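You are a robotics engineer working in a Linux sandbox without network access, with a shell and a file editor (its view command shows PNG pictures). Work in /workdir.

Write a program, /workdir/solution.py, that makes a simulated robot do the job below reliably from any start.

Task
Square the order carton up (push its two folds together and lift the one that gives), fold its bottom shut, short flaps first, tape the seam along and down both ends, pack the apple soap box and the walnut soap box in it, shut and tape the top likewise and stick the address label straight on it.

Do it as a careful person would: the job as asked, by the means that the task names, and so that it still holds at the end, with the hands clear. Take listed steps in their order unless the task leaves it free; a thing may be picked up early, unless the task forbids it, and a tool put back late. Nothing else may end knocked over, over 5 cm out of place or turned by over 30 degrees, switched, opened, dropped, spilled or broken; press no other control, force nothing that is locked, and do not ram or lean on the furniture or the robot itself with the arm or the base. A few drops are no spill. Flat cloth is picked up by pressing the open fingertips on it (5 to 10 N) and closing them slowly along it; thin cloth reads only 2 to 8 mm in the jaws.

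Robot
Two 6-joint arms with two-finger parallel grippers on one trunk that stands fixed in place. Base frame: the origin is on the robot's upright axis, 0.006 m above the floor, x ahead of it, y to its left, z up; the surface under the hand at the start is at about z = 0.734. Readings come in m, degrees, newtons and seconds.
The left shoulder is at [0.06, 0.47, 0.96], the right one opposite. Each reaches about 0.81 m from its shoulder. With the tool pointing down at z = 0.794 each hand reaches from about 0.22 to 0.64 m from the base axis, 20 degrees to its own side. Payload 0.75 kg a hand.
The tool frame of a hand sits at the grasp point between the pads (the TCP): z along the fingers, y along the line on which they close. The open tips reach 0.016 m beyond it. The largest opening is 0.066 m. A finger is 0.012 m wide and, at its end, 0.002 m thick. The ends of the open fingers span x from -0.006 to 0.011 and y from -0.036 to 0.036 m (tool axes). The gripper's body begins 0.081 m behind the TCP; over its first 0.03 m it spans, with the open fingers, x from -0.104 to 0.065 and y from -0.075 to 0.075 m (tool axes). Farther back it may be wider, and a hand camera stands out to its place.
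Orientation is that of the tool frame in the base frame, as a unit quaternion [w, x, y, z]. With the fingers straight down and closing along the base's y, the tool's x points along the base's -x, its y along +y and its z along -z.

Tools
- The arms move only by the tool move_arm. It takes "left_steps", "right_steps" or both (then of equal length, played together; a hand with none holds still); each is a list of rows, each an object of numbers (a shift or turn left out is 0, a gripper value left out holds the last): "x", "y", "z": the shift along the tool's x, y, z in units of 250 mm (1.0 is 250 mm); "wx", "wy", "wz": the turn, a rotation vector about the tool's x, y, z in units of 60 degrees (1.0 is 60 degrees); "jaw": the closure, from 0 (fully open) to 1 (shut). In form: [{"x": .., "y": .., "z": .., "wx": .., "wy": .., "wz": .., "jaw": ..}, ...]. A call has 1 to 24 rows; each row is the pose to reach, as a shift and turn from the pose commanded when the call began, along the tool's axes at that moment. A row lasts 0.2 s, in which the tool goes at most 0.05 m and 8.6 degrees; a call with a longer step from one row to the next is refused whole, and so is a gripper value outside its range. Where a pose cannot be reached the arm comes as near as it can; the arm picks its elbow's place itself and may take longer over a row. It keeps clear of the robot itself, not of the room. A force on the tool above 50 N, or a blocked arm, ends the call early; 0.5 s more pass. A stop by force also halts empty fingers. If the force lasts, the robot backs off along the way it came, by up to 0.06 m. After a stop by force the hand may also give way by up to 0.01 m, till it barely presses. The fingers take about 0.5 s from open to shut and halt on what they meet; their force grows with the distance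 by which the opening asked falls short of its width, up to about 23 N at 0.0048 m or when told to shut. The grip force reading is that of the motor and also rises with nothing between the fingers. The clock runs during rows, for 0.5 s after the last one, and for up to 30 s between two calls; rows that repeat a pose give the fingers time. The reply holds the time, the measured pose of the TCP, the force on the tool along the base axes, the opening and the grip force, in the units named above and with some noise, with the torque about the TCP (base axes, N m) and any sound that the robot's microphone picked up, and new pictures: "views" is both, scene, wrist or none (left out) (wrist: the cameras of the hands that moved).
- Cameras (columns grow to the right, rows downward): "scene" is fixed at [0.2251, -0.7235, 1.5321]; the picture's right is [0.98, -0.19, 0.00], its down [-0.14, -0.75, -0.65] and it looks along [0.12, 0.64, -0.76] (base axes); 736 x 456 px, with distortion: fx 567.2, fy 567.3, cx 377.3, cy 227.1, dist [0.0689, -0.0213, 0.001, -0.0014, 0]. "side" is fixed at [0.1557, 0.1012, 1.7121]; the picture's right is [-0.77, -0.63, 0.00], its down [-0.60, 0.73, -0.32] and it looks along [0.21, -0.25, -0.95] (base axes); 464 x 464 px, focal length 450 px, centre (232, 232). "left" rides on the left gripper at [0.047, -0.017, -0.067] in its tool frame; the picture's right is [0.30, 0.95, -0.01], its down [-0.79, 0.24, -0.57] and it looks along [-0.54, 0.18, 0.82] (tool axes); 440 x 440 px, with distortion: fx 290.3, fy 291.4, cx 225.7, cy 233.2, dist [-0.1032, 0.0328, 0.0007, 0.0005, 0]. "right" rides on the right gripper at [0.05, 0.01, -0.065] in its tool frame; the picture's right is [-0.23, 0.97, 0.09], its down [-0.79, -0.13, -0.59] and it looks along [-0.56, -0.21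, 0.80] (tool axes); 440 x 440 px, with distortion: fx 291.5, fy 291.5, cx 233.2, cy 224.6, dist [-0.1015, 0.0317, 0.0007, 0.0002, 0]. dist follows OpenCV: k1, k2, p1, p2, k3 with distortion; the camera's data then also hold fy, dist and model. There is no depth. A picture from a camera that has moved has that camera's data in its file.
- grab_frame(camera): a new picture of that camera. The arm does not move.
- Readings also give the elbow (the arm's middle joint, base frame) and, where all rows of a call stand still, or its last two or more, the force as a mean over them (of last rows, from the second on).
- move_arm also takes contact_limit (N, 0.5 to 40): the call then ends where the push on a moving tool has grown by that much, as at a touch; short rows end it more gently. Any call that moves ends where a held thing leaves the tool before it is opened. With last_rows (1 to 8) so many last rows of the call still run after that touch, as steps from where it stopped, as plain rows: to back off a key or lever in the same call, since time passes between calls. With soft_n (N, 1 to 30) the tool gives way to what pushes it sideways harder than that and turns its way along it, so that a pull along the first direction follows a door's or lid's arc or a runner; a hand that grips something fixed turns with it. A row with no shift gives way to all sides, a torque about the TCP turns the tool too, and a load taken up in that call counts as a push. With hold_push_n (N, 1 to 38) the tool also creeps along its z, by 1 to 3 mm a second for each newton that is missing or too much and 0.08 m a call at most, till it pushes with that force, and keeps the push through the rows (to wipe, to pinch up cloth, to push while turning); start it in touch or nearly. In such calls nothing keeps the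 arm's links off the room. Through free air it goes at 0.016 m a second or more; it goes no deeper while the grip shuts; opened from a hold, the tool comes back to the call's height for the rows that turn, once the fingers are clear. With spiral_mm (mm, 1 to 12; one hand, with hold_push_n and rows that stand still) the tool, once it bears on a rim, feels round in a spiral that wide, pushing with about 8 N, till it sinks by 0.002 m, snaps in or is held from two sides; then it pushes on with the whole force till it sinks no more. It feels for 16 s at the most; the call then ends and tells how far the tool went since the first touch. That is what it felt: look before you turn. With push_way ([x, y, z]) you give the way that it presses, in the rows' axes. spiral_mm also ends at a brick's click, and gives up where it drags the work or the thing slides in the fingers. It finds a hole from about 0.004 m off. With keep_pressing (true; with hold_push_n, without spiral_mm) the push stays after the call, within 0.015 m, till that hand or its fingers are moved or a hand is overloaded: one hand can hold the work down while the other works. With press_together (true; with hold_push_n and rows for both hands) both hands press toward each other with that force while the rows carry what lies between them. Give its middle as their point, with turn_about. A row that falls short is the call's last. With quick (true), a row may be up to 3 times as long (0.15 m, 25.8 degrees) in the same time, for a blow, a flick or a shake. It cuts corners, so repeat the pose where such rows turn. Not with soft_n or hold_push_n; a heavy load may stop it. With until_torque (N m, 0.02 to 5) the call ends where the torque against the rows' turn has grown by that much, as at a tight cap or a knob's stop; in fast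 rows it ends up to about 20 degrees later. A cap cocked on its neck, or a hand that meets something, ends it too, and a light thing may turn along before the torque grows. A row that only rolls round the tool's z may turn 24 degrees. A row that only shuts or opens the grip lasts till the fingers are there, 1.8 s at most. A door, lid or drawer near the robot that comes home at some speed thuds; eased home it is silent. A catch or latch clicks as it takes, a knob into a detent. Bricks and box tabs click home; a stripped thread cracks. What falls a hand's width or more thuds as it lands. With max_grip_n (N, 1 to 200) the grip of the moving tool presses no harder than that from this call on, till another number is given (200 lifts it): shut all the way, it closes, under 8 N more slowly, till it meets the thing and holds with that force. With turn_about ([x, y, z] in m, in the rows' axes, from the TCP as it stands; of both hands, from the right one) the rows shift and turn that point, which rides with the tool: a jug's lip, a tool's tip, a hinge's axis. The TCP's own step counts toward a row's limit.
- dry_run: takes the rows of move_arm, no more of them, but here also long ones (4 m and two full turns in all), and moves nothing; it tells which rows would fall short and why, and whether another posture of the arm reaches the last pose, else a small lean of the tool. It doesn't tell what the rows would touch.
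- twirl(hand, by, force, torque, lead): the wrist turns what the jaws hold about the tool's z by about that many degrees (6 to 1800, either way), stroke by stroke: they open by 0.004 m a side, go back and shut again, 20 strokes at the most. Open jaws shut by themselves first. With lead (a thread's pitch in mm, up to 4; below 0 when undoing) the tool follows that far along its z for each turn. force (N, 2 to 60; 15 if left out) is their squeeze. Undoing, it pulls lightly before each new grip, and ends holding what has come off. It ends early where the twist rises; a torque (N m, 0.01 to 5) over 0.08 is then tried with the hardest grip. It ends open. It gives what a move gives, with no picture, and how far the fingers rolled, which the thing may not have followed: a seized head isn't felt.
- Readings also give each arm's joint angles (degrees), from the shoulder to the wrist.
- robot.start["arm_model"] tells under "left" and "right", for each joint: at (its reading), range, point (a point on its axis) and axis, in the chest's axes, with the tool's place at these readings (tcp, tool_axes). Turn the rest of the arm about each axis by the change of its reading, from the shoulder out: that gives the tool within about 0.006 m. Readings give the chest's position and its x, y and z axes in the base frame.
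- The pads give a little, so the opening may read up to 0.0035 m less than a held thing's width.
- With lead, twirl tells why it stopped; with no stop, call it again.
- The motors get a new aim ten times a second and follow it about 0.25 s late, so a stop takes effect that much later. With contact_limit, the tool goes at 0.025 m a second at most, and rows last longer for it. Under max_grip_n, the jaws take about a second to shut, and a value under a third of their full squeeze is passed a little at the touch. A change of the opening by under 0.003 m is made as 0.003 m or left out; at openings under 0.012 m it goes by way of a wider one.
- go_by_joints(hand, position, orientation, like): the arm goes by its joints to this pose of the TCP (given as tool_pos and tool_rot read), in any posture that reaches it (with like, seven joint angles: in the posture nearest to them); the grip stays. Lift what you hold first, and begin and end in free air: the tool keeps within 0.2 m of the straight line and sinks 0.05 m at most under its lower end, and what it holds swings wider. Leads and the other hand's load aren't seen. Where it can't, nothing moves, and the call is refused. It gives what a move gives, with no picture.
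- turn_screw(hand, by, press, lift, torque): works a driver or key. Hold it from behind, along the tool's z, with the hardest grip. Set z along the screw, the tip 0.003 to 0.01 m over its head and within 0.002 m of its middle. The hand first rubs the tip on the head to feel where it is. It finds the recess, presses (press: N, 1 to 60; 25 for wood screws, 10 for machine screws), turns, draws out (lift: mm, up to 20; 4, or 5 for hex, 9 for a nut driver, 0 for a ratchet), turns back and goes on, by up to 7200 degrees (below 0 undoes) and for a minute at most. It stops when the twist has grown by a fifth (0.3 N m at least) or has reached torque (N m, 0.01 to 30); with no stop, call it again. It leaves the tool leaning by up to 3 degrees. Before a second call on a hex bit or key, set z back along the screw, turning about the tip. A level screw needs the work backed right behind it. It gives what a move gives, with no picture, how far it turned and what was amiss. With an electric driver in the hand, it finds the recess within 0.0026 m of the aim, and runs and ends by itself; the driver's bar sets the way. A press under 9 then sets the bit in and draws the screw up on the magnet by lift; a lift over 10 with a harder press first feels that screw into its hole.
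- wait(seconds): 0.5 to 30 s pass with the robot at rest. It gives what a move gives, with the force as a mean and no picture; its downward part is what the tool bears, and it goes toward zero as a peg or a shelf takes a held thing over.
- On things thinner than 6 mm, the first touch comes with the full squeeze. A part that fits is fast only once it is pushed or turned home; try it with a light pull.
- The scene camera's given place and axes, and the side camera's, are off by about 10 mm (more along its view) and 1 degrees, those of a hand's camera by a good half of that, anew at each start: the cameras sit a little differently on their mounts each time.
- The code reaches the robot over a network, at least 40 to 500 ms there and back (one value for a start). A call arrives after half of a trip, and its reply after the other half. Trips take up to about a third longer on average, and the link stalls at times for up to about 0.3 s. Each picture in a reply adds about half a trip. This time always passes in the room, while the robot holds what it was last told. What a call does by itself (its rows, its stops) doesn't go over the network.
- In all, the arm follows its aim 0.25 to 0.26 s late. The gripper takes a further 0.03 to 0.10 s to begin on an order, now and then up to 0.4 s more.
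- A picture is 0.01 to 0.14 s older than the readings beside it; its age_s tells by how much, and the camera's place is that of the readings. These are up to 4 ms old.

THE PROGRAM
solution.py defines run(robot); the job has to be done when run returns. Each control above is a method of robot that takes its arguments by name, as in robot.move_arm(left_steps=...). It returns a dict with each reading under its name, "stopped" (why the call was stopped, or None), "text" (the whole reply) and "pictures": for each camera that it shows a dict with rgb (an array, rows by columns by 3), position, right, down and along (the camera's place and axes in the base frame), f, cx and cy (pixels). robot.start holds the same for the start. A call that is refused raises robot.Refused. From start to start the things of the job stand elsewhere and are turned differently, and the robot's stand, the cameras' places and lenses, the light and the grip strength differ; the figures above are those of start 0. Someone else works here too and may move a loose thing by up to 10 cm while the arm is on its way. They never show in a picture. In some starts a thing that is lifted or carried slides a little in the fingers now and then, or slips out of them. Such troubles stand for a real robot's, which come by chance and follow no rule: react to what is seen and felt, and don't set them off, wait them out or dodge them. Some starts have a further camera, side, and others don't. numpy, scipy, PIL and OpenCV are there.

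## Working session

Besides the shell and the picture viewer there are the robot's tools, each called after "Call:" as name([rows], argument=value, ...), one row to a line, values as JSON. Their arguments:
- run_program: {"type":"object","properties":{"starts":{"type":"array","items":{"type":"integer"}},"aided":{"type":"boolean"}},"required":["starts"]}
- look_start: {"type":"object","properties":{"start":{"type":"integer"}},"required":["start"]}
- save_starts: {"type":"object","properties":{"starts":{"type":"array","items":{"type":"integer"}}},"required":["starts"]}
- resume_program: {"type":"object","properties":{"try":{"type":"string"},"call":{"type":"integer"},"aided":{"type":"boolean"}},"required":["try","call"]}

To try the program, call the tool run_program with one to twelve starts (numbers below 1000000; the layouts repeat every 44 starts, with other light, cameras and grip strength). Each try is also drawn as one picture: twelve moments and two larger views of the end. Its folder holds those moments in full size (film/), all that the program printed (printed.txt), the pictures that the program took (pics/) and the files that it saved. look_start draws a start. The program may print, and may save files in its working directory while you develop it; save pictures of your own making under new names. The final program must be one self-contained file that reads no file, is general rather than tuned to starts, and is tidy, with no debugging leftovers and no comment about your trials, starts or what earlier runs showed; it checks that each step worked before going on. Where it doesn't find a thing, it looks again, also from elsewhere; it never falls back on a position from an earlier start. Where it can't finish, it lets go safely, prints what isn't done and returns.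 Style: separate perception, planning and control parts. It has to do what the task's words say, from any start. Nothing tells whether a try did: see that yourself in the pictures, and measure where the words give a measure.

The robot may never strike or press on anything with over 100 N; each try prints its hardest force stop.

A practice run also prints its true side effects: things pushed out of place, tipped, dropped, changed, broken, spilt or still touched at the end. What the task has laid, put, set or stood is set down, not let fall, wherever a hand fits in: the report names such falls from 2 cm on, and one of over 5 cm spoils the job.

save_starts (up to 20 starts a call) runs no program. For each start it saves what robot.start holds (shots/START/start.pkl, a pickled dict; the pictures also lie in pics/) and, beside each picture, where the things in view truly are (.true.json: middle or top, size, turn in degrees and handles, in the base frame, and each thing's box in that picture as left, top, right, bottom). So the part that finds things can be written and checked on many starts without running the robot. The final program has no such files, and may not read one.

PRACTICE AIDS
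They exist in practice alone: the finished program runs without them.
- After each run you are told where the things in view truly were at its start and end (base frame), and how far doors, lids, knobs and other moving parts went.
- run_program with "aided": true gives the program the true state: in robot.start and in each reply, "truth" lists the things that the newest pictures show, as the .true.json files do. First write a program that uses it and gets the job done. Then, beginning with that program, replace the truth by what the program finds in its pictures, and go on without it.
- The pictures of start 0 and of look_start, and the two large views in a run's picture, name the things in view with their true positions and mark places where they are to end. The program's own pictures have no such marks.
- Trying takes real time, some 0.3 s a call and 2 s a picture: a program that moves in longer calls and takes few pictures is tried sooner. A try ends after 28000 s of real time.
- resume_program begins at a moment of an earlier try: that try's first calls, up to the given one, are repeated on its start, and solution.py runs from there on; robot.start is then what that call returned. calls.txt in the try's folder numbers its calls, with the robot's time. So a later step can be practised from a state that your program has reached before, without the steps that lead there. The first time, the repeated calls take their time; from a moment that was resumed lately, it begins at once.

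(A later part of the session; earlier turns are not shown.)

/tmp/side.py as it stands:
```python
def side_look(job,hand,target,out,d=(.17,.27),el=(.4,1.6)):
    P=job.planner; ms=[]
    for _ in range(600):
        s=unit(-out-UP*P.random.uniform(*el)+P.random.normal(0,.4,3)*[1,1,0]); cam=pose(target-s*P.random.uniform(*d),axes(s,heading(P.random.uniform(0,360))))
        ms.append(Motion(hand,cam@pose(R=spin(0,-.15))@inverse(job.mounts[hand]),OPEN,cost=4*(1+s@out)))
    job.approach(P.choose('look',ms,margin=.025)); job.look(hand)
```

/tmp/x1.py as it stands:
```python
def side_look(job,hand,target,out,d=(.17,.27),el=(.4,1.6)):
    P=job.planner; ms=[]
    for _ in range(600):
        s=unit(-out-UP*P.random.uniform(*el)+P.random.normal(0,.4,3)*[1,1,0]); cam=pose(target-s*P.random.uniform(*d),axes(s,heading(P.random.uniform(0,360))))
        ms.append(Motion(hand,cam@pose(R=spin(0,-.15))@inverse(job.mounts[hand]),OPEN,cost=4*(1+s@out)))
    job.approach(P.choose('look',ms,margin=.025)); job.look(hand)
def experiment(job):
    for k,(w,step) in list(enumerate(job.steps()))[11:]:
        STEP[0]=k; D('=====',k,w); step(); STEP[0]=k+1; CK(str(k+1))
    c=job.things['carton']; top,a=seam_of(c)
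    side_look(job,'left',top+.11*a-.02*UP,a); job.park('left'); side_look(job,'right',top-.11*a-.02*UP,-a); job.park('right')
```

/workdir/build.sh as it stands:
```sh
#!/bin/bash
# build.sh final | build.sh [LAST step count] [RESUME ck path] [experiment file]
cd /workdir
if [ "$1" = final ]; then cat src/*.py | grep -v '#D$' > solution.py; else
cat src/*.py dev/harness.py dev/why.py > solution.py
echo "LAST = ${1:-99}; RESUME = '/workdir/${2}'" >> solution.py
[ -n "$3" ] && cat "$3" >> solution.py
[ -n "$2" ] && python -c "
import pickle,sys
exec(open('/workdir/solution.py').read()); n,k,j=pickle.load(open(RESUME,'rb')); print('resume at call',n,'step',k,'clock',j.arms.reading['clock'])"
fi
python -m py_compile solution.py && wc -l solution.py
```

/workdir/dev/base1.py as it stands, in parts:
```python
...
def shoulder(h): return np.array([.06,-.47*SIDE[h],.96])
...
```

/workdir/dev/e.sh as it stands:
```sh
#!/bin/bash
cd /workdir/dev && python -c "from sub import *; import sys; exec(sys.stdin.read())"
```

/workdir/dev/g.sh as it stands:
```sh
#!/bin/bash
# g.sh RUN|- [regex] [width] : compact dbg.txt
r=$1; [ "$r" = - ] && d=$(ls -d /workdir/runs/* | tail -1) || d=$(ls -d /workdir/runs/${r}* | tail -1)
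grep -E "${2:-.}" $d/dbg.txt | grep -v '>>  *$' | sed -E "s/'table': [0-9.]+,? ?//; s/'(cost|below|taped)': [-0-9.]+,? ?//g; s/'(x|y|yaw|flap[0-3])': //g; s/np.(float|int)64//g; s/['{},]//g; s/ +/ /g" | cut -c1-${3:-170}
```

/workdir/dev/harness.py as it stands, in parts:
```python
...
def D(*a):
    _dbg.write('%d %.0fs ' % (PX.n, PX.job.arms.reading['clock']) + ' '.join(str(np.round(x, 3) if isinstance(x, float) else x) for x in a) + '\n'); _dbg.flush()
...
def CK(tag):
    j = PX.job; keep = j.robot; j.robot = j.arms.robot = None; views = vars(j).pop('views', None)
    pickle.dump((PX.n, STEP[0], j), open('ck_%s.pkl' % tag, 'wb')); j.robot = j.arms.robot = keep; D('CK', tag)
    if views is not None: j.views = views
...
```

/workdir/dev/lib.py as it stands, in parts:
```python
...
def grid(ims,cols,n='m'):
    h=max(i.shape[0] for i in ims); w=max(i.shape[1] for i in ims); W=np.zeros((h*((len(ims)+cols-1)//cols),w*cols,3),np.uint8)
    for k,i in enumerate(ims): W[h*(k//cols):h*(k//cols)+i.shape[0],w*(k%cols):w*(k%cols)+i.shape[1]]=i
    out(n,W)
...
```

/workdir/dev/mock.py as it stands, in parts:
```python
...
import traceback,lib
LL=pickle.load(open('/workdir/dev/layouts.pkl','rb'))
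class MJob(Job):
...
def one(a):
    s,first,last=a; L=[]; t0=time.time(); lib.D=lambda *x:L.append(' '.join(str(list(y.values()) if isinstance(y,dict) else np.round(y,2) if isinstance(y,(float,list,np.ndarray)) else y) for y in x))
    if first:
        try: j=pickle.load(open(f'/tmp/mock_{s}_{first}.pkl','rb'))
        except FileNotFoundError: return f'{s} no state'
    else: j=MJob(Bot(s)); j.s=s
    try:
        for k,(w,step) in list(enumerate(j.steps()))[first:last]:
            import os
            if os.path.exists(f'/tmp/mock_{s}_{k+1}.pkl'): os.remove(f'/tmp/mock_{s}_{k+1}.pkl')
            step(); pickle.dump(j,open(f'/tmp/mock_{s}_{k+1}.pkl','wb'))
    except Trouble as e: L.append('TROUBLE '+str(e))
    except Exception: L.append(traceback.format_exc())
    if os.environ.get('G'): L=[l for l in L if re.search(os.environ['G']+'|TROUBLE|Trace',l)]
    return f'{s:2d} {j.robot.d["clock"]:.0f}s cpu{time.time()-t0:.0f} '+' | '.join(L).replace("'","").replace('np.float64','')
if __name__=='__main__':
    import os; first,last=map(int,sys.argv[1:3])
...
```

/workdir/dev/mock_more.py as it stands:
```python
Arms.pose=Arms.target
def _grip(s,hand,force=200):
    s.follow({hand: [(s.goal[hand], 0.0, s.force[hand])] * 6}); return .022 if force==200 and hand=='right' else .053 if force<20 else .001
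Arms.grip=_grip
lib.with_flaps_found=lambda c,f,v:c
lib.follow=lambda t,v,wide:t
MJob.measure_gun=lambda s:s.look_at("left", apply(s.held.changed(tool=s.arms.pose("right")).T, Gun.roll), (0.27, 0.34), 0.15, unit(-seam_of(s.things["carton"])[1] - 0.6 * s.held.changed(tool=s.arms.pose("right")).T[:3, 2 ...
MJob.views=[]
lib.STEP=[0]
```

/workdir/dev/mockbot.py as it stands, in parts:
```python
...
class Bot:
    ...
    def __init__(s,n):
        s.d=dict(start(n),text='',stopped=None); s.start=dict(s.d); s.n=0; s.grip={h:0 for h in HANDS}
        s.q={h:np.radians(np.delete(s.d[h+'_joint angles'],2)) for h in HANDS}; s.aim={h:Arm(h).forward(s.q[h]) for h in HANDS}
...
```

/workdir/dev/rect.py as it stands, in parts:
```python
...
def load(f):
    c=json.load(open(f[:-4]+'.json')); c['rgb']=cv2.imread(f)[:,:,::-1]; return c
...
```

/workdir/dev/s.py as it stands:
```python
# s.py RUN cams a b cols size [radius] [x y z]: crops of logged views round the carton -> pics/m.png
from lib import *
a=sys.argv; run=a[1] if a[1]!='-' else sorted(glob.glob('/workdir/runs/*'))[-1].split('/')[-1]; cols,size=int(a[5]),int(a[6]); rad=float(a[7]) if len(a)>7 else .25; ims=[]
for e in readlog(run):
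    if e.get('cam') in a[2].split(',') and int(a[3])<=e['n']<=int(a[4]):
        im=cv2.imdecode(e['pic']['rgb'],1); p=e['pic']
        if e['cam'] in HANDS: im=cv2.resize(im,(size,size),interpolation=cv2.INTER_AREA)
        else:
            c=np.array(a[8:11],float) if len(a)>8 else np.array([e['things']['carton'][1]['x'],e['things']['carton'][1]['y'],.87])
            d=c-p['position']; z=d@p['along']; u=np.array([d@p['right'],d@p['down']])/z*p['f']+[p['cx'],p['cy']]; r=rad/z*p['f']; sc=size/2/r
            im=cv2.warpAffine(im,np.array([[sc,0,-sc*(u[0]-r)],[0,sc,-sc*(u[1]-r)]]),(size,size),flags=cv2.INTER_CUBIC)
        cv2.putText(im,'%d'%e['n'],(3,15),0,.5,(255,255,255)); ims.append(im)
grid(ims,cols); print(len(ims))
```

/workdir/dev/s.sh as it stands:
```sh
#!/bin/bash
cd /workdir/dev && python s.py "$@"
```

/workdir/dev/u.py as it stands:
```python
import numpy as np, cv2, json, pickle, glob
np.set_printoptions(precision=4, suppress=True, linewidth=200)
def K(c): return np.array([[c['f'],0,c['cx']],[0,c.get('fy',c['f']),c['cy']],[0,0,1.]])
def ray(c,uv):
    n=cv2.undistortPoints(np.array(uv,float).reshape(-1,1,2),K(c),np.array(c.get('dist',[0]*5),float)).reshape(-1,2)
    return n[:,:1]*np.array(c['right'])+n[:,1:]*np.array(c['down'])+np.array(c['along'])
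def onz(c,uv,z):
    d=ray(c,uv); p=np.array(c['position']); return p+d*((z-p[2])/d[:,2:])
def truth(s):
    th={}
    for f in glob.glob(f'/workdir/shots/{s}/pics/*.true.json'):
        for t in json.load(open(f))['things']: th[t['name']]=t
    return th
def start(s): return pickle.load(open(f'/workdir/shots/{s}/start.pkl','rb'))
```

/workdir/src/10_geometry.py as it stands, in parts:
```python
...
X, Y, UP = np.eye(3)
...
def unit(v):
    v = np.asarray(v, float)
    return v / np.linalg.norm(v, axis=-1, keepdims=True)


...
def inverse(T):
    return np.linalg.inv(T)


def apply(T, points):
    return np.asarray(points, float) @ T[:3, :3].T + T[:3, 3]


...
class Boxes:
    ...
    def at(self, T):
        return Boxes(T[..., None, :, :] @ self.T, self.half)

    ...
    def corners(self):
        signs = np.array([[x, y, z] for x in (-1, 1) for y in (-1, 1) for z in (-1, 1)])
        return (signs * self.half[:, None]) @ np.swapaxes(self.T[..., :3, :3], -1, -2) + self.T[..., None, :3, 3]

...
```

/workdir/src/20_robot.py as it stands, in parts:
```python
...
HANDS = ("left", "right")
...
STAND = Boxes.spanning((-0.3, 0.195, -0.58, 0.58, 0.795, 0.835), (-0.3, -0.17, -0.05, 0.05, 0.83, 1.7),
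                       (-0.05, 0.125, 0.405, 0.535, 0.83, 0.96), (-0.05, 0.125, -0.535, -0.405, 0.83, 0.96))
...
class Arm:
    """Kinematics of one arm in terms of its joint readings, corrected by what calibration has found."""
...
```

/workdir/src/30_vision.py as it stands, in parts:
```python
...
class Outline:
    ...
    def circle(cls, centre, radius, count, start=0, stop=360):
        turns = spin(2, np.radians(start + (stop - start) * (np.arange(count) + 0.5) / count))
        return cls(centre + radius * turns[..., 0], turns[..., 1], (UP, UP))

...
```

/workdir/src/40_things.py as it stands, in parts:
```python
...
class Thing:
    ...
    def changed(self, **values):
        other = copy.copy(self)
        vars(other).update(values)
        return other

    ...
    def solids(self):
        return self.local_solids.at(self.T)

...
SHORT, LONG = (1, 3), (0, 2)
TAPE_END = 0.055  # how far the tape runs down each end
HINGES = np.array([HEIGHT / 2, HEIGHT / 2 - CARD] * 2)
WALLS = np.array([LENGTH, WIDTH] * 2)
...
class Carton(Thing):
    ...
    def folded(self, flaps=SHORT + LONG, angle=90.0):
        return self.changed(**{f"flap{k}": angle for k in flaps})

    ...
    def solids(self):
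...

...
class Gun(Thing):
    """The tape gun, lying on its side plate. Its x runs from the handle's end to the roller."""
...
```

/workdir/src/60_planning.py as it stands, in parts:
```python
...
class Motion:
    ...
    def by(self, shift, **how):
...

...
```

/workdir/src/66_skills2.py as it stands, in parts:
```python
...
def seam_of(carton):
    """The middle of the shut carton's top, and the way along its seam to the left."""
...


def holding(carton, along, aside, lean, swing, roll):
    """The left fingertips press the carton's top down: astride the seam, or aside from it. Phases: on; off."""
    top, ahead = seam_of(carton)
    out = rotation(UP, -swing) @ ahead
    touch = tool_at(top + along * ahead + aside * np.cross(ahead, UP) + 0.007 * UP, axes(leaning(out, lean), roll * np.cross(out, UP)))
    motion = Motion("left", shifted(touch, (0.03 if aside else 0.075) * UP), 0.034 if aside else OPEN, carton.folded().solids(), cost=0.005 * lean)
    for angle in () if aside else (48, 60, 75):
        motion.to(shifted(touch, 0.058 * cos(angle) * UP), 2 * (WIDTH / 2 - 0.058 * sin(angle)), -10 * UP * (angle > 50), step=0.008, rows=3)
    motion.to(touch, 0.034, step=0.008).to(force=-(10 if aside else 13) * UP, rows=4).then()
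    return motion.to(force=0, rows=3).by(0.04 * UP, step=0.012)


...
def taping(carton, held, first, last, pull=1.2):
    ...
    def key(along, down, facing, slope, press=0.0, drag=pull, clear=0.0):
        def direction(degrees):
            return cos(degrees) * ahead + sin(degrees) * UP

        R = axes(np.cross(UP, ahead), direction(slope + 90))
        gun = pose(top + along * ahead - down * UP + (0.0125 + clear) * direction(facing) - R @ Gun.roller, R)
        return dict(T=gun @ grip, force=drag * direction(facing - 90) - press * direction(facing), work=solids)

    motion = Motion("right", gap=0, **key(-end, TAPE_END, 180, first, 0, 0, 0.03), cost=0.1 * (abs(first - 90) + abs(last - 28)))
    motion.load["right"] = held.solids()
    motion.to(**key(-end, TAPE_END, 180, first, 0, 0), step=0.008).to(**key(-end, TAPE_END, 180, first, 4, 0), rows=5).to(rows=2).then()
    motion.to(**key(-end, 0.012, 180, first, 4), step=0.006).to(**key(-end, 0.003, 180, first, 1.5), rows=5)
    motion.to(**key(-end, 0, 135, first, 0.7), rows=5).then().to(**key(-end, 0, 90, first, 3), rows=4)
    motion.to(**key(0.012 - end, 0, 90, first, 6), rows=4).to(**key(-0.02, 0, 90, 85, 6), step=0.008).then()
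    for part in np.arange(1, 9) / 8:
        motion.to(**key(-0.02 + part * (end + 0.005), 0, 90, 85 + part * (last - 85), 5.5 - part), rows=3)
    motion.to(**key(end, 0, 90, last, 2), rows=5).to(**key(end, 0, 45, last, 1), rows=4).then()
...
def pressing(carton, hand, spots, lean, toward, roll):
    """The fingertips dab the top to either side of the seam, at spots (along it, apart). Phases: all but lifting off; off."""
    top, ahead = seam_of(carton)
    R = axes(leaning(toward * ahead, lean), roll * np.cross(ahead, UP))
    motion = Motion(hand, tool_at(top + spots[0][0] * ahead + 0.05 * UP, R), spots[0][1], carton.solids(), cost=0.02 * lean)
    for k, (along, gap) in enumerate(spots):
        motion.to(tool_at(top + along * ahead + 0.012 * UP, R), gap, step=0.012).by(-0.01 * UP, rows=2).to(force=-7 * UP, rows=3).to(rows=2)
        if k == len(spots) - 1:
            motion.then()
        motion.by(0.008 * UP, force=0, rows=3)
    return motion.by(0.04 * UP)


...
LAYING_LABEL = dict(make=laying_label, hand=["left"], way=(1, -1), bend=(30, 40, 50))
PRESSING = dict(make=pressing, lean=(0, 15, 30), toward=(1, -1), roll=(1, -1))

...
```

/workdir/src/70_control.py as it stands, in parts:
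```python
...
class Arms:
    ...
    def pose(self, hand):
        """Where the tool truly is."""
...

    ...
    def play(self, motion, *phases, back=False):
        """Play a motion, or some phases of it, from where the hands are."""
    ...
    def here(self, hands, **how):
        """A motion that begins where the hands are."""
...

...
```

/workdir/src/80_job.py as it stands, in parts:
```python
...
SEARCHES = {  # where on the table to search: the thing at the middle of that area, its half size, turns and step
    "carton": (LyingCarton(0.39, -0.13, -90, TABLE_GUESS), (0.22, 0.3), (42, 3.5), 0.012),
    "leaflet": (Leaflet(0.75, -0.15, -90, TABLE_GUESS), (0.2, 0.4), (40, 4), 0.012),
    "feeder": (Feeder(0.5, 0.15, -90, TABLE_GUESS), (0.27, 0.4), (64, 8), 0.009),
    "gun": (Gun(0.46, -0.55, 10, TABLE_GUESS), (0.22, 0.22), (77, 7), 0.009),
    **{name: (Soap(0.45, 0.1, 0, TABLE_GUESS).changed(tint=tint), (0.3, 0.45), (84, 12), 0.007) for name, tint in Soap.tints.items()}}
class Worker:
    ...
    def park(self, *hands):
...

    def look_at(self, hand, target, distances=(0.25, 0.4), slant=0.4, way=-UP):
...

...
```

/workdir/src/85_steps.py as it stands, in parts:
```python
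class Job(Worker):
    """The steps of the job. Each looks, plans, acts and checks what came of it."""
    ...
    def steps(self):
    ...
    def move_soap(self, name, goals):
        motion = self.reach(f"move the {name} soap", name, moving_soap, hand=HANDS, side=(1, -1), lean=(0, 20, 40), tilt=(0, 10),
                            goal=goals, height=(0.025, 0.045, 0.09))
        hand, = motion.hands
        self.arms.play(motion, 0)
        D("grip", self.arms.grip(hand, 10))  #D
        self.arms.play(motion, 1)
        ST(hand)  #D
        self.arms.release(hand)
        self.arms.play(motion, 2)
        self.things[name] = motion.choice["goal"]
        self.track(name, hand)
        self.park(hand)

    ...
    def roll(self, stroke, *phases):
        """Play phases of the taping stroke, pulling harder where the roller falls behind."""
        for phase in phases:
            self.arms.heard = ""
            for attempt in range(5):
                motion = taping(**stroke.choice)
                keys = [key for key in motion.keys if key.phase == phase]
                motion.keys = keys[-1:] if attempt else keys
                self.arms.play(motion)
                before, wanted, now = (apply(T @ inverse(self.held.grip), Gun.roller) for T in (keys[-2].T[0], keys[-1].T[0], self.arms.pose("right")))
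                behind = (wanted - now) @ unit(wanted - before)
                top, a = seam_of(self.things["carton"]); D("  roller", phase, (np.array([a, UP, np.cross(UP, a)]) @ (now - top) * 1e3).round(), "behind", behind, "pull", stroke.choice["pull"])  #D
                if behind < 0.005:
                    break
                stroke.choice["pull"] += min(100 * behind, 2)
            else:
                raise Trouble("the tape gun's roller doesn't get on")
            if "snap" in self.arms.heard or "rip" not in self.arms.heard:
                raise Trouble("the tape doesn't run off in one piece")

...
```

Call:
resume_program(try="062_start3", call=662, aided=true)

```text
start 3: the program ran to its end; ended at 915 s after 37 calls; force stops 0; side effects: order box back top is still touched; order box front top is still touched; order gun is still touched; picture: runs/067_start3/film.png
truly, at the start (base frame, m): order carton middle [0.403, -0.085, 0.739], turned -82.0 degrees; apple soap box middle [0.366, 0.352, 0.752], turned -157.0 degrees; order carton inside top [0.359, -0.091, 0.816], turned -82.0 degrees; walnut soap box middle [0.364, 0.217, 0.752], turned 119.0 degrees; address label middle [0.533, 0.14, 0.813], turned -75.0 degrees; order carton left bottom flap middle [0.314, -0.062, 0.746], turned to 0.0 degrees (shut 90.0, open 0.0); order carton left wall middle [0.398, -0.05, 0.746], turned to 2.0 degrees (shut 90.0, open 0.0); order carton front bottom flap middle [0.316, -0.098, 0.739], turned to 0.0 degrees (shut 90.0, open 0.0); order carton left top flap middle [0.482, -0.038, 0.746], turned to 0.0 degrees (shut 90.0, open 0.0); order carton front top flap middle [0.491, -0.072, 0.739], turned to 0.0 degrees (shut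 90.0, open 0.0); order carton back bottom flap middle [0.337, -0.246, 0.748], turned to 0.0 degrees (shut 90.0, open 0.0); order carton back wall middle [0.425, -0.233, 0.748], turned to 178.0 degrees (shut 90.0, open 0.0); label feeder middle [0.558, 0.146, 0.775], turned -75.0 degrees; order carton right bottom flap middle [0.346, -0.28, 0.742], turned to -0.0 degrees (shut 90.0, open 0.0); order carton right wall middle [0.43, -0.268, 0.742], turned to 2.0 degrees (shut 90.0, open 0.0); order carton back top flap middle [0.513, -0.22, 0.748], turned to 0.0 degrees (shut 90.0, open 0.0)
truly, at the end (base frame, m): order carton middle [0.467, -0.034, 0.79], turned -41.0 degrees; address label middle [0.533, 0.14, 0.813], turned -75.0 degrees; order carton left top flap middle [0.364, -0.043, 0.835], turned to 92.7 degrees (shut 90.0, open 0.0); red tape gun middle [0.542, -0.204, 0.994], turned 39.0 degrees; order carton front top flap middle [0.442, -0.062, 0.84], turned to 90.4 degrees (shut 90.0, open 0.0); order carton left wall middle [0.334, -0.019, 0.79], turned to 87.5 degrees (shut 90.0, open 0.0); order carton back top flap middle [0.395, -0.124, 0.84], turned to 90.4 degrees (shut 90.0, open 0.0); order carton back wall middle [0.37, -0.153, 0.79], turned to 92.6 degrees (shut 90.0, open 0.0); order carton right top flap middle [0.473, -0.143, 0.835], turned to 92.5 degrees (shut 90.0, open 0.0); order carton right wall middle [0.502, -0.167, 0.79], turned to 87.5 degrees (shut 90.0, open 0.0); label feeder middle [0.558, 0.146, 0.775], turned -75.0 degrees; carton leaflet middle [0.831, -0.133, 0.87], turned -80.0 degrees
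truly, parts that move: order carton left bottom flap turns from 90 (shut) to 0 (open) degrees: 0 at the start, 0 to 89.8 on the way, 89.8 at the end; order carton left wall turns from 90 (shut) to 0 (open) degrees: 2 at the start, 2 to 87.5 on the way, 87.5 at the end; order carton front bottom flap turns from 90 (shut) to 0 (open) degrees: 0 at the start, 0 to 90.1 on the way, 90.1 at the end; order carton left top flap turns from 90 (shut) to 0 (open) degrees: 0 at the start, 0 to 92.8 on the way, 92.7 at the end; order carton front top flap turns from 90 (shut) to 0 (open) degrees: 0 at the start, 0 to 90.4 on the way, 90.4 at the end; order carton back bottom flap turns from 90 (shut) to 0 (open) degrees: 0 at the start, 0 to 90.1 on the way, 90.1 at the end; order carton back wall turns from 90 (shut) to 0 (open) degrees: 178 at the start, 92.5 to 178 on the way, 92.6 at the end; order carton right bottom flap turns from 90 (shut) to 0 (open) degrees: -0 at the start, -0 to 89.8 on the way, 89.8 at the end
FAILED in step 11 Trouble("the tape doesn't run off in one piece")
clock 915 calls 699 cpu 3
```

```bash
cd /workdir && dev/g.sh - . 200
```

```text
662 858s ===== 11 shut and tape the top
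662 858s CK long11
662 858s take the tape gun 0.513
666 862s see gun 0.52 -0.515 4.1 agr [(0.0 0) (0.8 117) (0.8 127)] res 0.78 err [-2. -1. 1.] 0.1
683 891s held -0.042 0.03 41.328 [array([ 0.72 88. ]) array([ 0.76 12. ]) array([0. 0.])] 1.0
683 891s true middle [ 1. -0. 1.]
683 891s hold the flaps down along: 0.065 aside: 0 lean: 25 swing: 0 roll: 1 0.315
687 896s see carton 0.422 -0.095 137.7 corner: 92.7 53.8 95.9 53.2 90.2 agr [(0.6 111) (0.66 194) (0.46 185)] res 0.74 err [ 3. -1. 1.] -1.3
695 905s see carton 0.417 -0.094 138.4 corner: 92.6 89.5 89.3 89.6 89.6 agr [(0.73 72) (0.72 174) (0.47 69)] res 0.80 err [-1. -1. 1.] -0.6
698 908s ! rip
699 911s ! snap rip rip
699 915s roller 1 [-113. 11. -1.] behind -0.005 pull 1.2
699 915s Traceback (most recent call last):
 File "solution.py" line 2363 in run
 if experiment in globals(): experiment(job)
 ~~~~~~~~~~^^^^^
 File "solution.py" line 2431 in experiment
 STEP[0]=k; D(=====kw); step(); STEP[0]=k+1; CK(str(k+1))
 ~~~~^^
 File "solution.py" line 2200 in shut
 self.tape()
 ~~~~~~~~~^^
 File "solution.py" line 2180 in tape
 self.roll(stroke 1 2)
 ~~~~~~~~~^^^^^^^^^^^^^^
 File "solution.py" line 2164 in roll
 raise Trouble("the tape doesnt run off in one piece")
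sol.Trouble: the tape doesnt run off in one piece
```

```bash
cd /workdir && cat /tmp/side.py > /tmp/x1.py; cat >> /tmp/x1.py <<'EOF'
_roll=Job.roll
def RP(job):
    top,a=seam_of(job.things['carton']); now=apply(job.arms.pose('right')@inverse(job.held.grip),Gun.roller); D('  at',(np.array([a,UP,np.cross(UP,a)])@(now-top)*1e3).round())
def roll(job,stroke,*ph):
    A=job.arms
    for p in ph:
        if p==1:
            RP(job)
            for i in range(9): A.play(A.here('right').by(.003*UP)); RP(job)
        try: _roll(job,stroke,p)
        except Trouble as e: D(e)
Job.roll=roll
def experiment(job):
    for k,(w,step) in list(enumerate(job.steps()))[11:]:
        STEP[0]=k; D('=====',k,w); step(); STEP[0]=k+1; CK(str(k+1))
    c=job.things['carton']; top,a=seam_of(c)
    side_look(job,'left',top+.11*a-.02*UP,a); job.park('left'); side_look(job,'right',top-.11*a-.02*UP,-a); job.park('right')
EOF
./build.sh 10 runs/062_start3/ck_long10.pkl /tmp/x1.py
```

```text
resume at call 662 step 10 clock 858.2
2445 solution.py
```

Call:
resume_program(try="062_start3", call=662, aided=true)

```text
start 3: the program ran to its end; ended at 1119 s after 142 calls; force stops 0; side effects: none; picture: runs/068_start3/film.png
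truly, at the start (base frame, m): order carton middle [0.403, -0.085, 0.739], turned -82.0 degrees; apple soap box middle [0.366, 0.352, 0.752], turned -157.0 degrees; order carton inside top [0.359, -0.091, 0.816], turned -82.0 degrees; walnut soap box middle [0.364, 0.217, 0.752], turned 119.0 degrees; address label middle [0.533, 0.14, 0.813], turned -75.0 degrees; order carton left bottom flap middle [0.314, -0.062, 0.746], turned to 0.0 degrees (shut 90.0, open 0.0); order carton left wall middle [0.398, -0.05, 0.746], turned to 2.0 degrees (shut 90.0, open 0.0); order carton front bottom flap middle [0.316, -0.098, 0.739], turned to 0.0 degrees (shut 90.0, open 0.0); order carton left top flap middle [0.482, -0.038, 0.746], turned to 0.0 degrees (shut 90.0, open 0.0); order carton front top flap middle [0.491, -0.072, 0.739], turned to 0.0 degrees (shut 90.0, open 0.0); order carton back bottom flap middle [0.337, -0.246, 0.748], turned to 0.0 degrees (shut 90.0, open 0.0); order carton back wall middle [0.425, -0.233, 0.748], turned to 178.0 degrees (shut 90.0, open 0.0); label feeder middle [0.558, 0.146, 0.775], turned -75.0 degrees; order carton right bottom flap middle [0.346, -0.28, 0.742], turned to -0.0 degrees (shut 90.0, open 0.0); order carton right wall middle [0.43, -0.268, 0.742], turned to 2.0 degrees (shut 90.0, open 0.0); order carton back top flap middle [0.513, -0.22, 0.748], turned to 0.0 degrees (shut 90.0, open 0.0)
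truly, at the end (base frame, m): order carton middle [0.462, -0.04, 0.79], turned -41.0 degrees; address label middle [0.406, -0.093, 0.842], turned -131.0 degrees; red tape gun middle [0.526, -0.52, 0.766], turned 3.0 degrees
truly, parts that move: order carton left bottom flap turns from 90 (shut) to 0 (open) degrees: 0 at the start, 0 to 89.8 on the way, 89.8 at the end; order carton left wall turns from 90 (shut) to 0 (open) degrees: 2 at the start, 2 to 87.5 on the way, 87.4 at the end; order carton front bottom flap turns from 90 (shut) to 0 (open) degrees: 0 at the start, 0 to 90 on the way, 90 at the end; order carton left top flap turns from 90 (shut) to 0 (open) degrees: 0 at the start, 0 to 92.8 on the way, 92.7 at the end; order carton front top flap turns from 90 (shut) to 0 (open) degrees: 0 at the start, 0 to 90.3 on the way, 90.3 at the end; order carton back bottom flap turns from 90 (shut) to 0 (open) degrees: 0 at the start, 0 to 90.1 on the way, 90.1 at the end; order carton back wall turns from 90 (shut) to 0 (open) degrees: 178 at the start, 92.5 to 178 on the way, 92.6 at the end; order carton right bottom flap turns from 90 (shut) to 0 (open) degrees: -0 at the start, -0 to 89.8 on the way, 89.8 at the end
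clock 1119 calls 804 cpu 9
```

```bash
cd /workdir && dev/g.sh - . 170 | tail -n +10
```

```text
696 906s ! rip
696 909s at [-131. -53. 2.]
697 910s at [-129. -52. 3.]
698 910s ! snap rip
698 911s at [-129. -46. 1.]
699 912s at [-129. -43. 1.]
700 912s at [-129. -41. 0.]
701 914s at [-129. -38. 0.]
702 914s ! rip
702 914s at [-129. -33. -0.]
703 915s at [-129. -31. -0.]
704 916s at [-128. -28. -1.]
705 917s at [-129. -25. -1.]
706 917s ! rip
706 921s roller 1 [-114. 14. -3.] behind -0.007 pull 1.2
707 921s ! rip rip rip
707 926s roller 2 [-15. 17. 2.] behind -0.005 pull 1.2
710 926s >> Ktf=90 ftf=90 ltf=93 lw=87 rtf=93 (order ca [0.467 -0.034 0.79] -42.0 90)
716 937s ! rip rip rip rip
717 945s roller 3 [127. 3. 5.] behind -0.006 pull 1.2
718 945s ! rip rip snap rip
718 949s roller 4 [131. -56. 9.] behind -0.001 pull 1.2
718 949s the tape doesnt run off in one piece
719 949s ! snap rip snap
721 957s CK 12
721 957s ===== 12 put the tape gun back
732 981s see gun 0.524 -0.52 2.2 agr [(0.0 0) (0.78 133) (0.65 125)] res 0.87 err [-2. -0. 1.] -0.8
734 988s CK 13
734 988s ===== 13 take the label
736 988s see carton 0.417 -0.092 138.0 corner: 92.3 90.0 90.0 90.0 90.0 agr [(0.64 270) (0.69 197)] res 0.79 err [-1. 1. 1.] -1.0
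736 988s take the label hand: left bend: 20 swing: -25 roll: -1 1.254
740 994s see feeder 0.559 0.146 -74.4 agr [(0.71 161) (0.75 122) (0.43 112)] res 0.96 err [1. 0. 1.] 0.6
744 1004s CK 14
744 1004s ===== 14 lay the label on the carton
744 1004s lay the label on the carton hand: left way: -1 bend: 40 0.162
747 1008s see carton 0.418 -0.091 138.0 corner: 94.1 90.0 90.0 90.0 90.0 agr [(0.67 252) (0.64 101)] res 0.72 err [-2. 3. 1.] -1.0
755 1016s see label 0.437 -0.105 -132.3 slope: 52.2 agr [(0.88 68) (0.59 20) (0.76 66)] res 1.00 err [1. 1. 3.] -0.3
758 1016s see carton 0.417 -0.091 138.3 corner: 93.8 90.0 90.0 90.0 90.0 agr [(0.6 73) (0.63 102) (0.52 97)] res 0.69 err [-3. 4. 1.] -0.7
768 1040s CK 15
768 1040s ===== 15 press the label on
770 1046s press the label on hand: right lean: 0 toward: 1 roll: 1 0.028
774 1048s see carton 0.417 -0.093 138.6 corner: 93.7 90.0 90.0 90.0 90.0 agr [(0.61 177) (0.74 139) (0.26 37)] res 0.69 err [-2. 3. 1.] -0.4
788 1090s see carton 0.413 -0.099 138.6 corner: 93.6 90.0 90.0 90.0 90.0 agr [(0.69 242) (0.68 170) (0.49 132)] res 0.73 err [-2. 2. 1.] -0.4
788 1090s see label 0.406 -0.092 228.7 agr [(0.92 88) (0.69 67) (0.9 96)] res 1.00 err [0. 1. 1.] -0.3
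790 1096s CK 16
```

```bash
cd /workdir; dev/e.sh <<'EOF'
sub(40,'TAPE_END = 0.055  # how far the tape runs down each end\n','')
sub(66,'''carton.folded().solids()

    def key(along, down,''','''carton.folded().solids()
    depth = 0.045 if carton.below else 0.052  # the top's tape stops short of the bottom's

    def key(along, down,''')
s=open('/workdir/src/66_skills2.py').read().replace('TAPE_END','depth'); open('/workdir/src/66_skills2.py','w').write(s)
sub(66,'carton.solids(), cost=0.02 * lean)\n    for k','carton.solids(), cost=0.03 * abs(lean - 22))\n    for k')
sub(66,'make=pressing, lean=(0, 15, 30)','make=pressing, lean=(5, 22, 32)')
sub(85,'if "snap" in self.arms.heard or "rip"','if "snap" in self.arms.heard and phase in (2, 3) or "rip"')
EOF
dev/s.sh - left,right 787 9999 3 440
```

```text
3
```

View /workdir/pics/m.png

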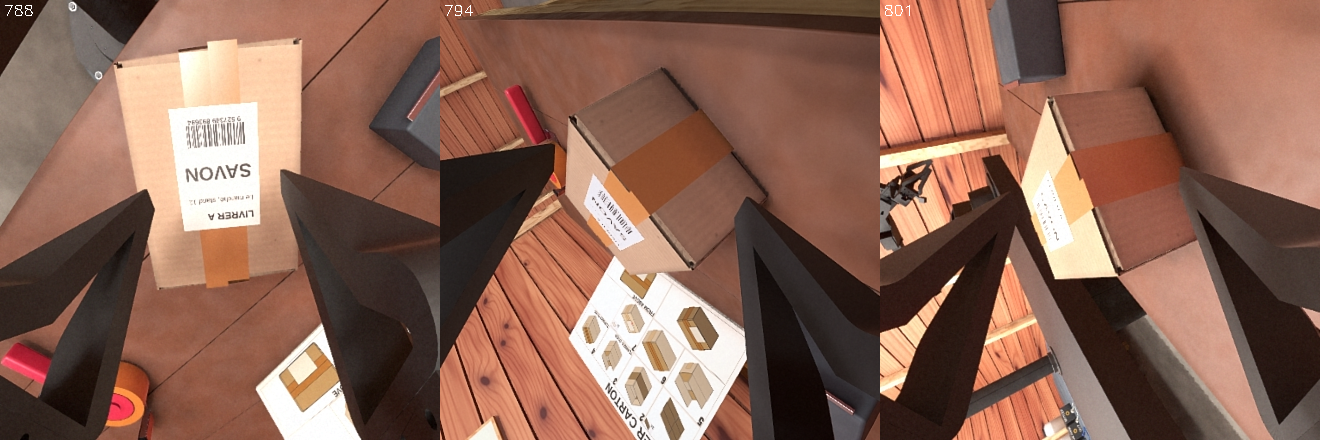

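```bash
cd /workdir/dev && cat >> mock_more.py <<'EOF'
def _packed(s,name): s.look_at("left", s.things["carton"].place, (0.3, 0.36), 0.04); return True
MJob.packed=_packed
def _ml(s,bend):
    T = s.arms.load["left"].at(s.arms.pose("left")).T[0]; s.look_at("right", T[:3, 3], (0.2, 0.3), 0.15, unit(-T[:3, 2] - UP))
MJob.measure_label=_ml
lib.convincing=lambda *a:True
EOF
sed -i "s/text='',stopped=None)/text='',stopped=None,heard='rip')/" mockbot.py; time G='move the|push the|slide|WHY' python mock.py 0 3 | sed -E 's/ \[[^]]*\] [0-9.]+//g; s/move the //g' | cut -c1-260
```

```text
 0 8s cpu1 TROUBLE no room to square the carton up
 1 90s cpu2 apple soap
 2 90s cpu3 push the tape gun aside | slide the carton
 3 100s cpu5 walnut soap | slide the carton
 4 124s cpu5 apple soap | walnut soap | slide the carton
 5 28s cpu2 push the tape gun aside | WHY apple soap [(r reach p1, 72), (l finger-carton p0, 64), (l j3 p1, 3), (jump, 2), (l j5 p1, 2)] | TROUBLE no way to apple soap
 6 147s cpu5 push the tape gun aside | walnut soap | apple soap | slide the carton
 7 101s cpu6 apple soap | slide the carton
 8 100s cpu3 walnut soap | slide the carton
 9 103s cpu5 walnut soap | slide the carton
10 133s cpu5 push the tape gun aside | walnut soap | slide the carton
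11 126s cpu4 push the tape gun aside | walnut soap | slide the carton
12 104s cpu2 push the tape gun aside | apple soap
13 125s cpu3 push the tape gun aside | walnut soap | apple soap
14 134s cpu5 push the tape gun aside | apple soap | walnut soap | slide the carton
15 109s cpu2 push the tape gun aside | walnut soap
16 116s cpu2 push the tape gun aside | walnut soap
17 106s cpu3 apple soap | slide the carton
18 8s cpu3 TROUBLE no room to square the carton up
19 8s cpu3 WHY walnut soap [(r reach p1, 60), (l finger-feeder p0, 48), (l finger-feeder p1, 24), (r reach p0, 12)] | TROUBLE no way to walnut soap
20 121s cpu4 push the tape gun aside | apple soap | slide the carton
21 89s cpu2 apple soap
22 121s cpu4 push the tape gun aside | apple soap | slide the carton
23 109s cpu2 push the tape gun aside | walnut soap
24 94s cpu2 apple soap
25 118s cpu5 push the tape gun aside | walnut soap | slide the carton
26 27s cpu3 push the tape gun aside | WHY apple soap [(r reach p0, 72), (l finger-walnut p0, 56), (l finger-feeder p0, 11), (jump, 2), (l j5 p1, 1)] | TROUBLE no way to apple soap
27 117s cpu2 push the tape gun aside | apple soap
28 112s cpu3 apple soap | walnut soap
29 8s cpu1 TROUBLE no room to square the carton up
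30 27s cpu2 apple soap | WHY walnut soap [(l reach p0, 72), (r reach p0, 60), (r reach p1, 12)] | TROUBLE no way to walnut soap
31 42s cpu2 push the tape gun aside | walnut soap | WHY apple soap [(l reach p0, 48), (r reach p1, 48), (r reach p0, 24), (l j1 p0, 12), (l d405-feeder p0, 6)] | TROUBLE no way to apple soap
32 105s cpu3 walnut soap | slide the carton
33 107s cpu3 apple soap | walnut soap
34 123s cpu4 apple soap | walnut soap | slide the carton
35 130s cpu5 push the tape gun aside | apple soap | slide the carton
36 24s cpu2 push the tape gun aside | WHY walnut soap [(l finger-feeder p0, 72), (r reach p0, 72)] | TROUBLE no way to walnut soap
37 108s cpu2 push the tape gun aside | walnut soap
38 93s cpu2 walnut soap
39 112s cpu2 push the tape gun aside | apple soap
real	1m1.763s
user	2m0.271s
sys	0m0.492s
```

```bash
cd /workdir && cat > dev/plan.py <<'EOF'
from lib import *
def plan(things,size=330,extra=(),tag=''):
    im=np.full((size*2//3,size,3),255,np.uint8); sc=size/1.25
    px=lambda P:np.int32(np.c_[(.52-P[:,1])*sc,(.85-P[:,0])*sc]*8)
    cols=dict(carton=(220,170,110),apple=(0,180,0),walnut=(150,0,200),gun=(230,0,0),feeder=(90,90,90),leaflet=(190,190,190),stand=(200,220,255))
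    for n,b in [('stand',STAND)]+[(n,t.solids()) for n,t in things.items()]:
        for c in b.corners().reshape(-1,8,3): h=cv2.convexHull(px(c)); cv2.fillConvexPoly(im,h,cols.get(n,(0,0,0)),cv2.LINE_AA,3)
    for b in extra:
        for c in b.corners().reshape(-1,8,3): cv2.polylines(im,[cv2.convexHull(px(c))],True,(0,0,255),1,cv2.LINE_AA,3)
    for h in HANDS: cv2.circle(im,tuple(px(Arm(h).shoulder[None])[0]),int(.6*sc*8),(0,150,150),1,cv2.LINE_AA,3)
    cv2.rectangle(im,(0,0),(size-1,size*2//3-1),(0,0,0)); cv2.putText(im,str(tag),(3,15),0,.5,(0,0,0)); return im
if __name__=='__main__':
    LL=pickle.load(open('/workdir/dev/layouts.pkl','rb'))
    grid([plan({n:SEARCHES[n][0].changed(**dict(zip(('x','y','yaw','table'),LL[s][n]))) for n in SEARCHES},250,tag=s) for s in range(40)],7)
EOF
cd dev && python plan.py
```

```text
(no output)
```

View /workdir/pics/m.png

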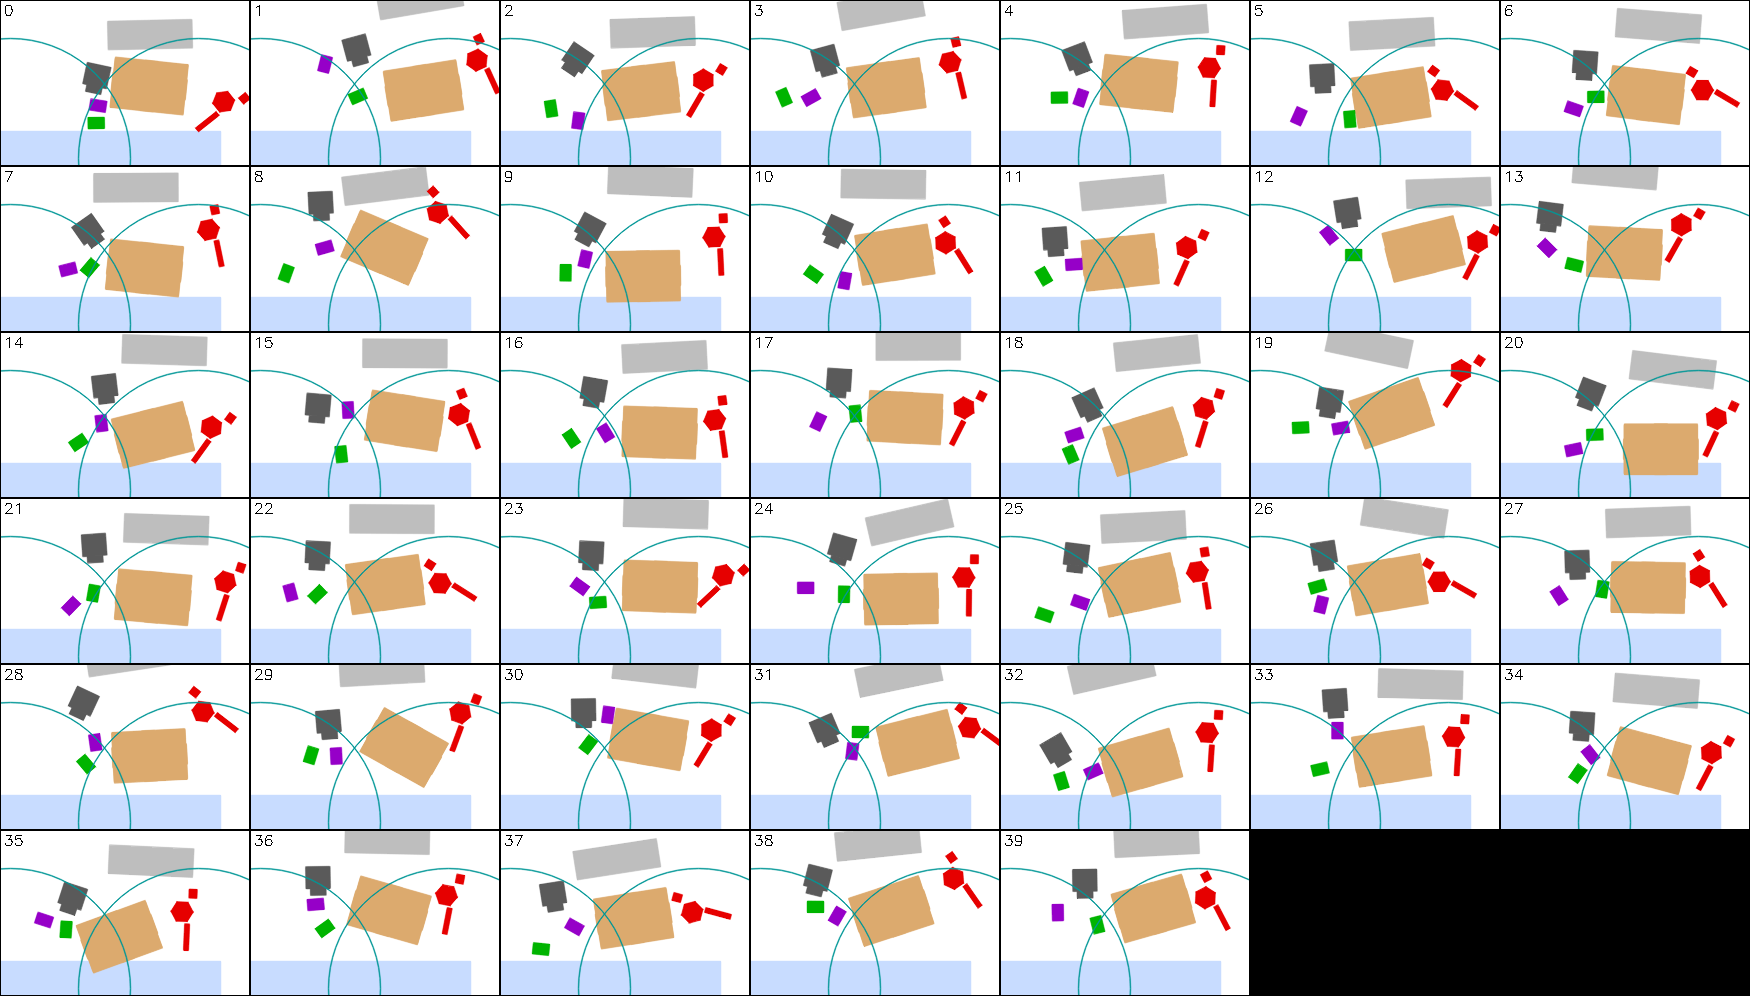

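```bash
cd /workdir/dev && sed -i "s/except Trouble as e: L.append('TROUBLE '+str(e))/except Trouble as e: L.append('TROUBLE %d '%k+str(e)); pickle.dump(j,open(f'\/tmp\/fail_{s}.pkl','wb'))/" mock.py && time G='WHY' timeout 570 python mock.py 3 16 | grep -v 'no state' | cut -c1-240
```

```text
 1 90s cpu23 TROUBLE 3 no place to work on the carton
 2 90s cpu26 TROUBLE 3 no place to work on the carton
 3 100s cpu26 TROUBLE 3 no place to work on the carton
 4 124s cpu23 TROUBLE 3 no place to work on the carton
 6 147s cpu25 TROUBLE 3 no place to work on the carton
 7 101s cpu24 TROUBLE 3 no place to work on the carton
 8 100s cpu28 TROUBLE 3 no place to work on the carton
 9 103s cpu29 TROUBLE 3 no place to work on the carton
10 133s cpu29 TROUBLE 3 no place to work on the carton
11 126s cpu29 TROUBLE 3 no place to work on the carton
12 104s cpu23 TROUBLE 3 no place to work on the carton
13 125s cpu29 TROUBLE 3 no place to work on the carton
14 134s cpu29 TROUBLE 3 no place to work on the carton
15 109s cpu19 TROUBLE 3 no place to work on the carton
16 116s cpu27 TROUBLE 3 no place to work on the carton
17 106s cpu25 TROUBLE 3 no place to work on the carton
20 121s cpu25 TROUBLE 3 no place to work on the carton
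21 89s cpu26 TROUBLE 3 no place to work on the carton
22 121s cpu23 TROUBLE 3 no place to work on the carton
23 109s cpu9 TROUBLE 3 no place to work on the carton
24 94s cpu23 TROUBLE 3 no place to work on the carton
25 118s cpu23 TROUBLE 3 no place to work on the carton
27 117s cpu20 TROUBLE 3 no place to work on the carton
28 112s cpu23 TROUBLE 3 no place to work on the carton
32 105s cpu20 TROUBLE 3 no place to work on the carton
33 107s cpu25 TROUBLE 3 no place to work on the carton
34 123s cpu26 TROUBLE 3 no place to work on the carton
35 130s cpu27 TROUBLE 3 no place to work on the carton
37 108s cpu28 TROUBLE 3 no place to work on the carton
38 93s cpu26 TROUBLE 3 no place to work on the carton
39 112s cpu25 TROUBLE 3 no place to work on the carton
real	6m23.355s
user	12m36.695s
sys	0m0.280s
```

```bash
cd /workdir/dev && WHY=1 python mock.py 3 4 3 | tr '|' '\n' | head -8 | cut -c1-250; grep -h -A2 -E "stand|tumble|turn " ../runs/054_start3/dbg.txt | head -8 | cut -c1-250; sed -n '/^def turning_over/,/^def [a-su-z]/p' ../runs/054_start3/solution.py | head -50; sed -n '/^def experiment/,$p' ../runs/054_start3/solution.py | head -8
```

```text
 3 100s cpu75   station [ 0.39 -0.05] 112.0 0.0 handling[[(r rail-table p0, 20), (r d405-table p0, 12), (r j5 p2, 8)]] 
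   station [ 0.36 -0.05] 112.0 0.42 handling[[(r rail-table p0, 20), (r d405-table p0, 12), (r j5 p2, 11)]] 
   station [ 0.39 -0.05] 120.0 0.57 handling[[(r rail-table p0, 20), (r d405-table p0, 10), (r j5 p2, 7)]] 
   station [ 0.39 -0.05] 104.0 0.6 handling[[(r rail-table p0, 20), (r d405-table p0, 14), (r j5 p2, 10)]] 
   station [ 0.39 -0.08] 112.0 0.62 handling[[(r rail-table p0, 20), (r d405-table p0, 12), (r j5 p2, 9)]] 
   station [ 0.39 -0.02] 112.0 0.62 handling[[(r rail-table p0, 20), (r d405-table p0, 12), (r j5 p2, 8)]] 
   station [ 0.42 -0.05] 120.0 0.71 handling[[(r rail-table p0, 20), (r d405-table p0, 10), (r j5 p2, 9)]] 
   station [ 0.36 -0.05] 104.0 0.71 handling[[(r rail-table p0, 20), (r d405-table p0, 14), (r j5 p2, 10)]] 
145 229s stand {'styles': {'left': (-1, 0, 15), 'right': (1, 0, 15)}, 'turn': 90, 'height': 0.17} 1.617
152 242s   see carton {'x': 0.362, 'y': -0.098, 'yaw': -86.9, 'table': 0.738, 'corner': 89.1, 'flap0': 0.5, 'flap1': 0.0, 'flap2': -1.7, 'flap3': 1.8} agr [(0.7, 203), (0.79, 229), (0.53, 33), (0.56, 33)] res 0.68 err [0. 2. 1.] 0.1
157 250s    l [0.357 0.031 0.835] err [ 2.  0. -4.] 1deg F [-3.8, 19.9, 2.2] gap 0.06
def turning_over(carton, styles, walls, turn, goal, height):
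    """The open fingertips squeeze two opposite walls, and turn the carton over in the air about the line between them.

    A hand's style is its roll, and its tilt about its two fingertips at the start and at the end.
    Phases: squeeze; lift; turn and set down; off.
    """
    middle, axis = carton.middle[:3, 3], level(carton.walls()[wall_for("right", carton, walls), :3, 1])
    place, yaw = goal.middle[:3, 3], wrap(goal.yaw - carton.yaw, 180)

    def key(part, at, clear=0.0):
        moved, T, forces = pose(at - middle) @ about(middle, UP, part * yaw) @ about(middle, axis, part * turn), [], []
        for hand, (roll, *tilts) in styles.items():
            wall = carton.walls()[wall_for(hand, carton, walls)]
            line, inward, upward, spot = wall[:3].T
            tilt, raised = np.interp(part, (0, 1), tilts), max(carton.table + 0.1 - spot[2], 0) * line[2] * line
            T.append(moved @ tool_at(spot + raised - (0.004 + clear) * inward, axes(cos(tilt) * inward - sin(tilt) * upward, roll * line)))
            forces.append(moved[:3, :3] @ inward * (0 if clear else 13))
        return dict(T=T, force=forces, work=carton.solids().at(moved))

    cost = 2 * height + sum(0.01 * (abs(first) + abs(last)) for _, first, last in styles.values())
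    motion = Motion(styles, gap=0.06, **key(0, middle, 0.035), cost=cost)
    motion.to(**key(0, middle, 0.003), step=0.01).to(**key(0, middle), rows=6).to(rows=2).then()
    motion.to(**key(0, middle + 0.03 * UP), step=0.004).then()
    for part in np.linspace(0, 1, abs(turn) // 15 + 1):
        motion.to(**key(part, (middle + part * (place - middle)) * [1, 1, 0] + (carton.table + height) * UP), step=0.01, turn=4)
    motion.to(**key(1, place + 0.015 * UP), step=0.01).to(**key(1, place - 0.002 * UP), step=0.004).then()
    return motion.to(**key(1, place, 0.002), rows=6).to(**key(1, place, 0.035), step=0.012)


TURNING_STYLES = list(product((1, -1), (0, 15, 30), (0, 15, 30)))


def carrying(carton, hand, flap, along, lean, roll, goal):
def experiment(job):
    A=job.arms; c=job.things['carton']; g=Carton(.37,-.06,120,c.table)
    m=job.reach('stand','carton',turning_over,styles=TURNING_STYLES,walls=[SHORT],turn=[90],goal=[g],height=[.17])
    A.play(m,0); ST(); job.look(); TR()
    A.play(m,1); ST(); job.look(); TR()
    STEPWISE(job,m,2,every=2,cams=('scene','left','right'))
    A.play(m,3)
    assert not any('thud' in h for h in A.heard)
```

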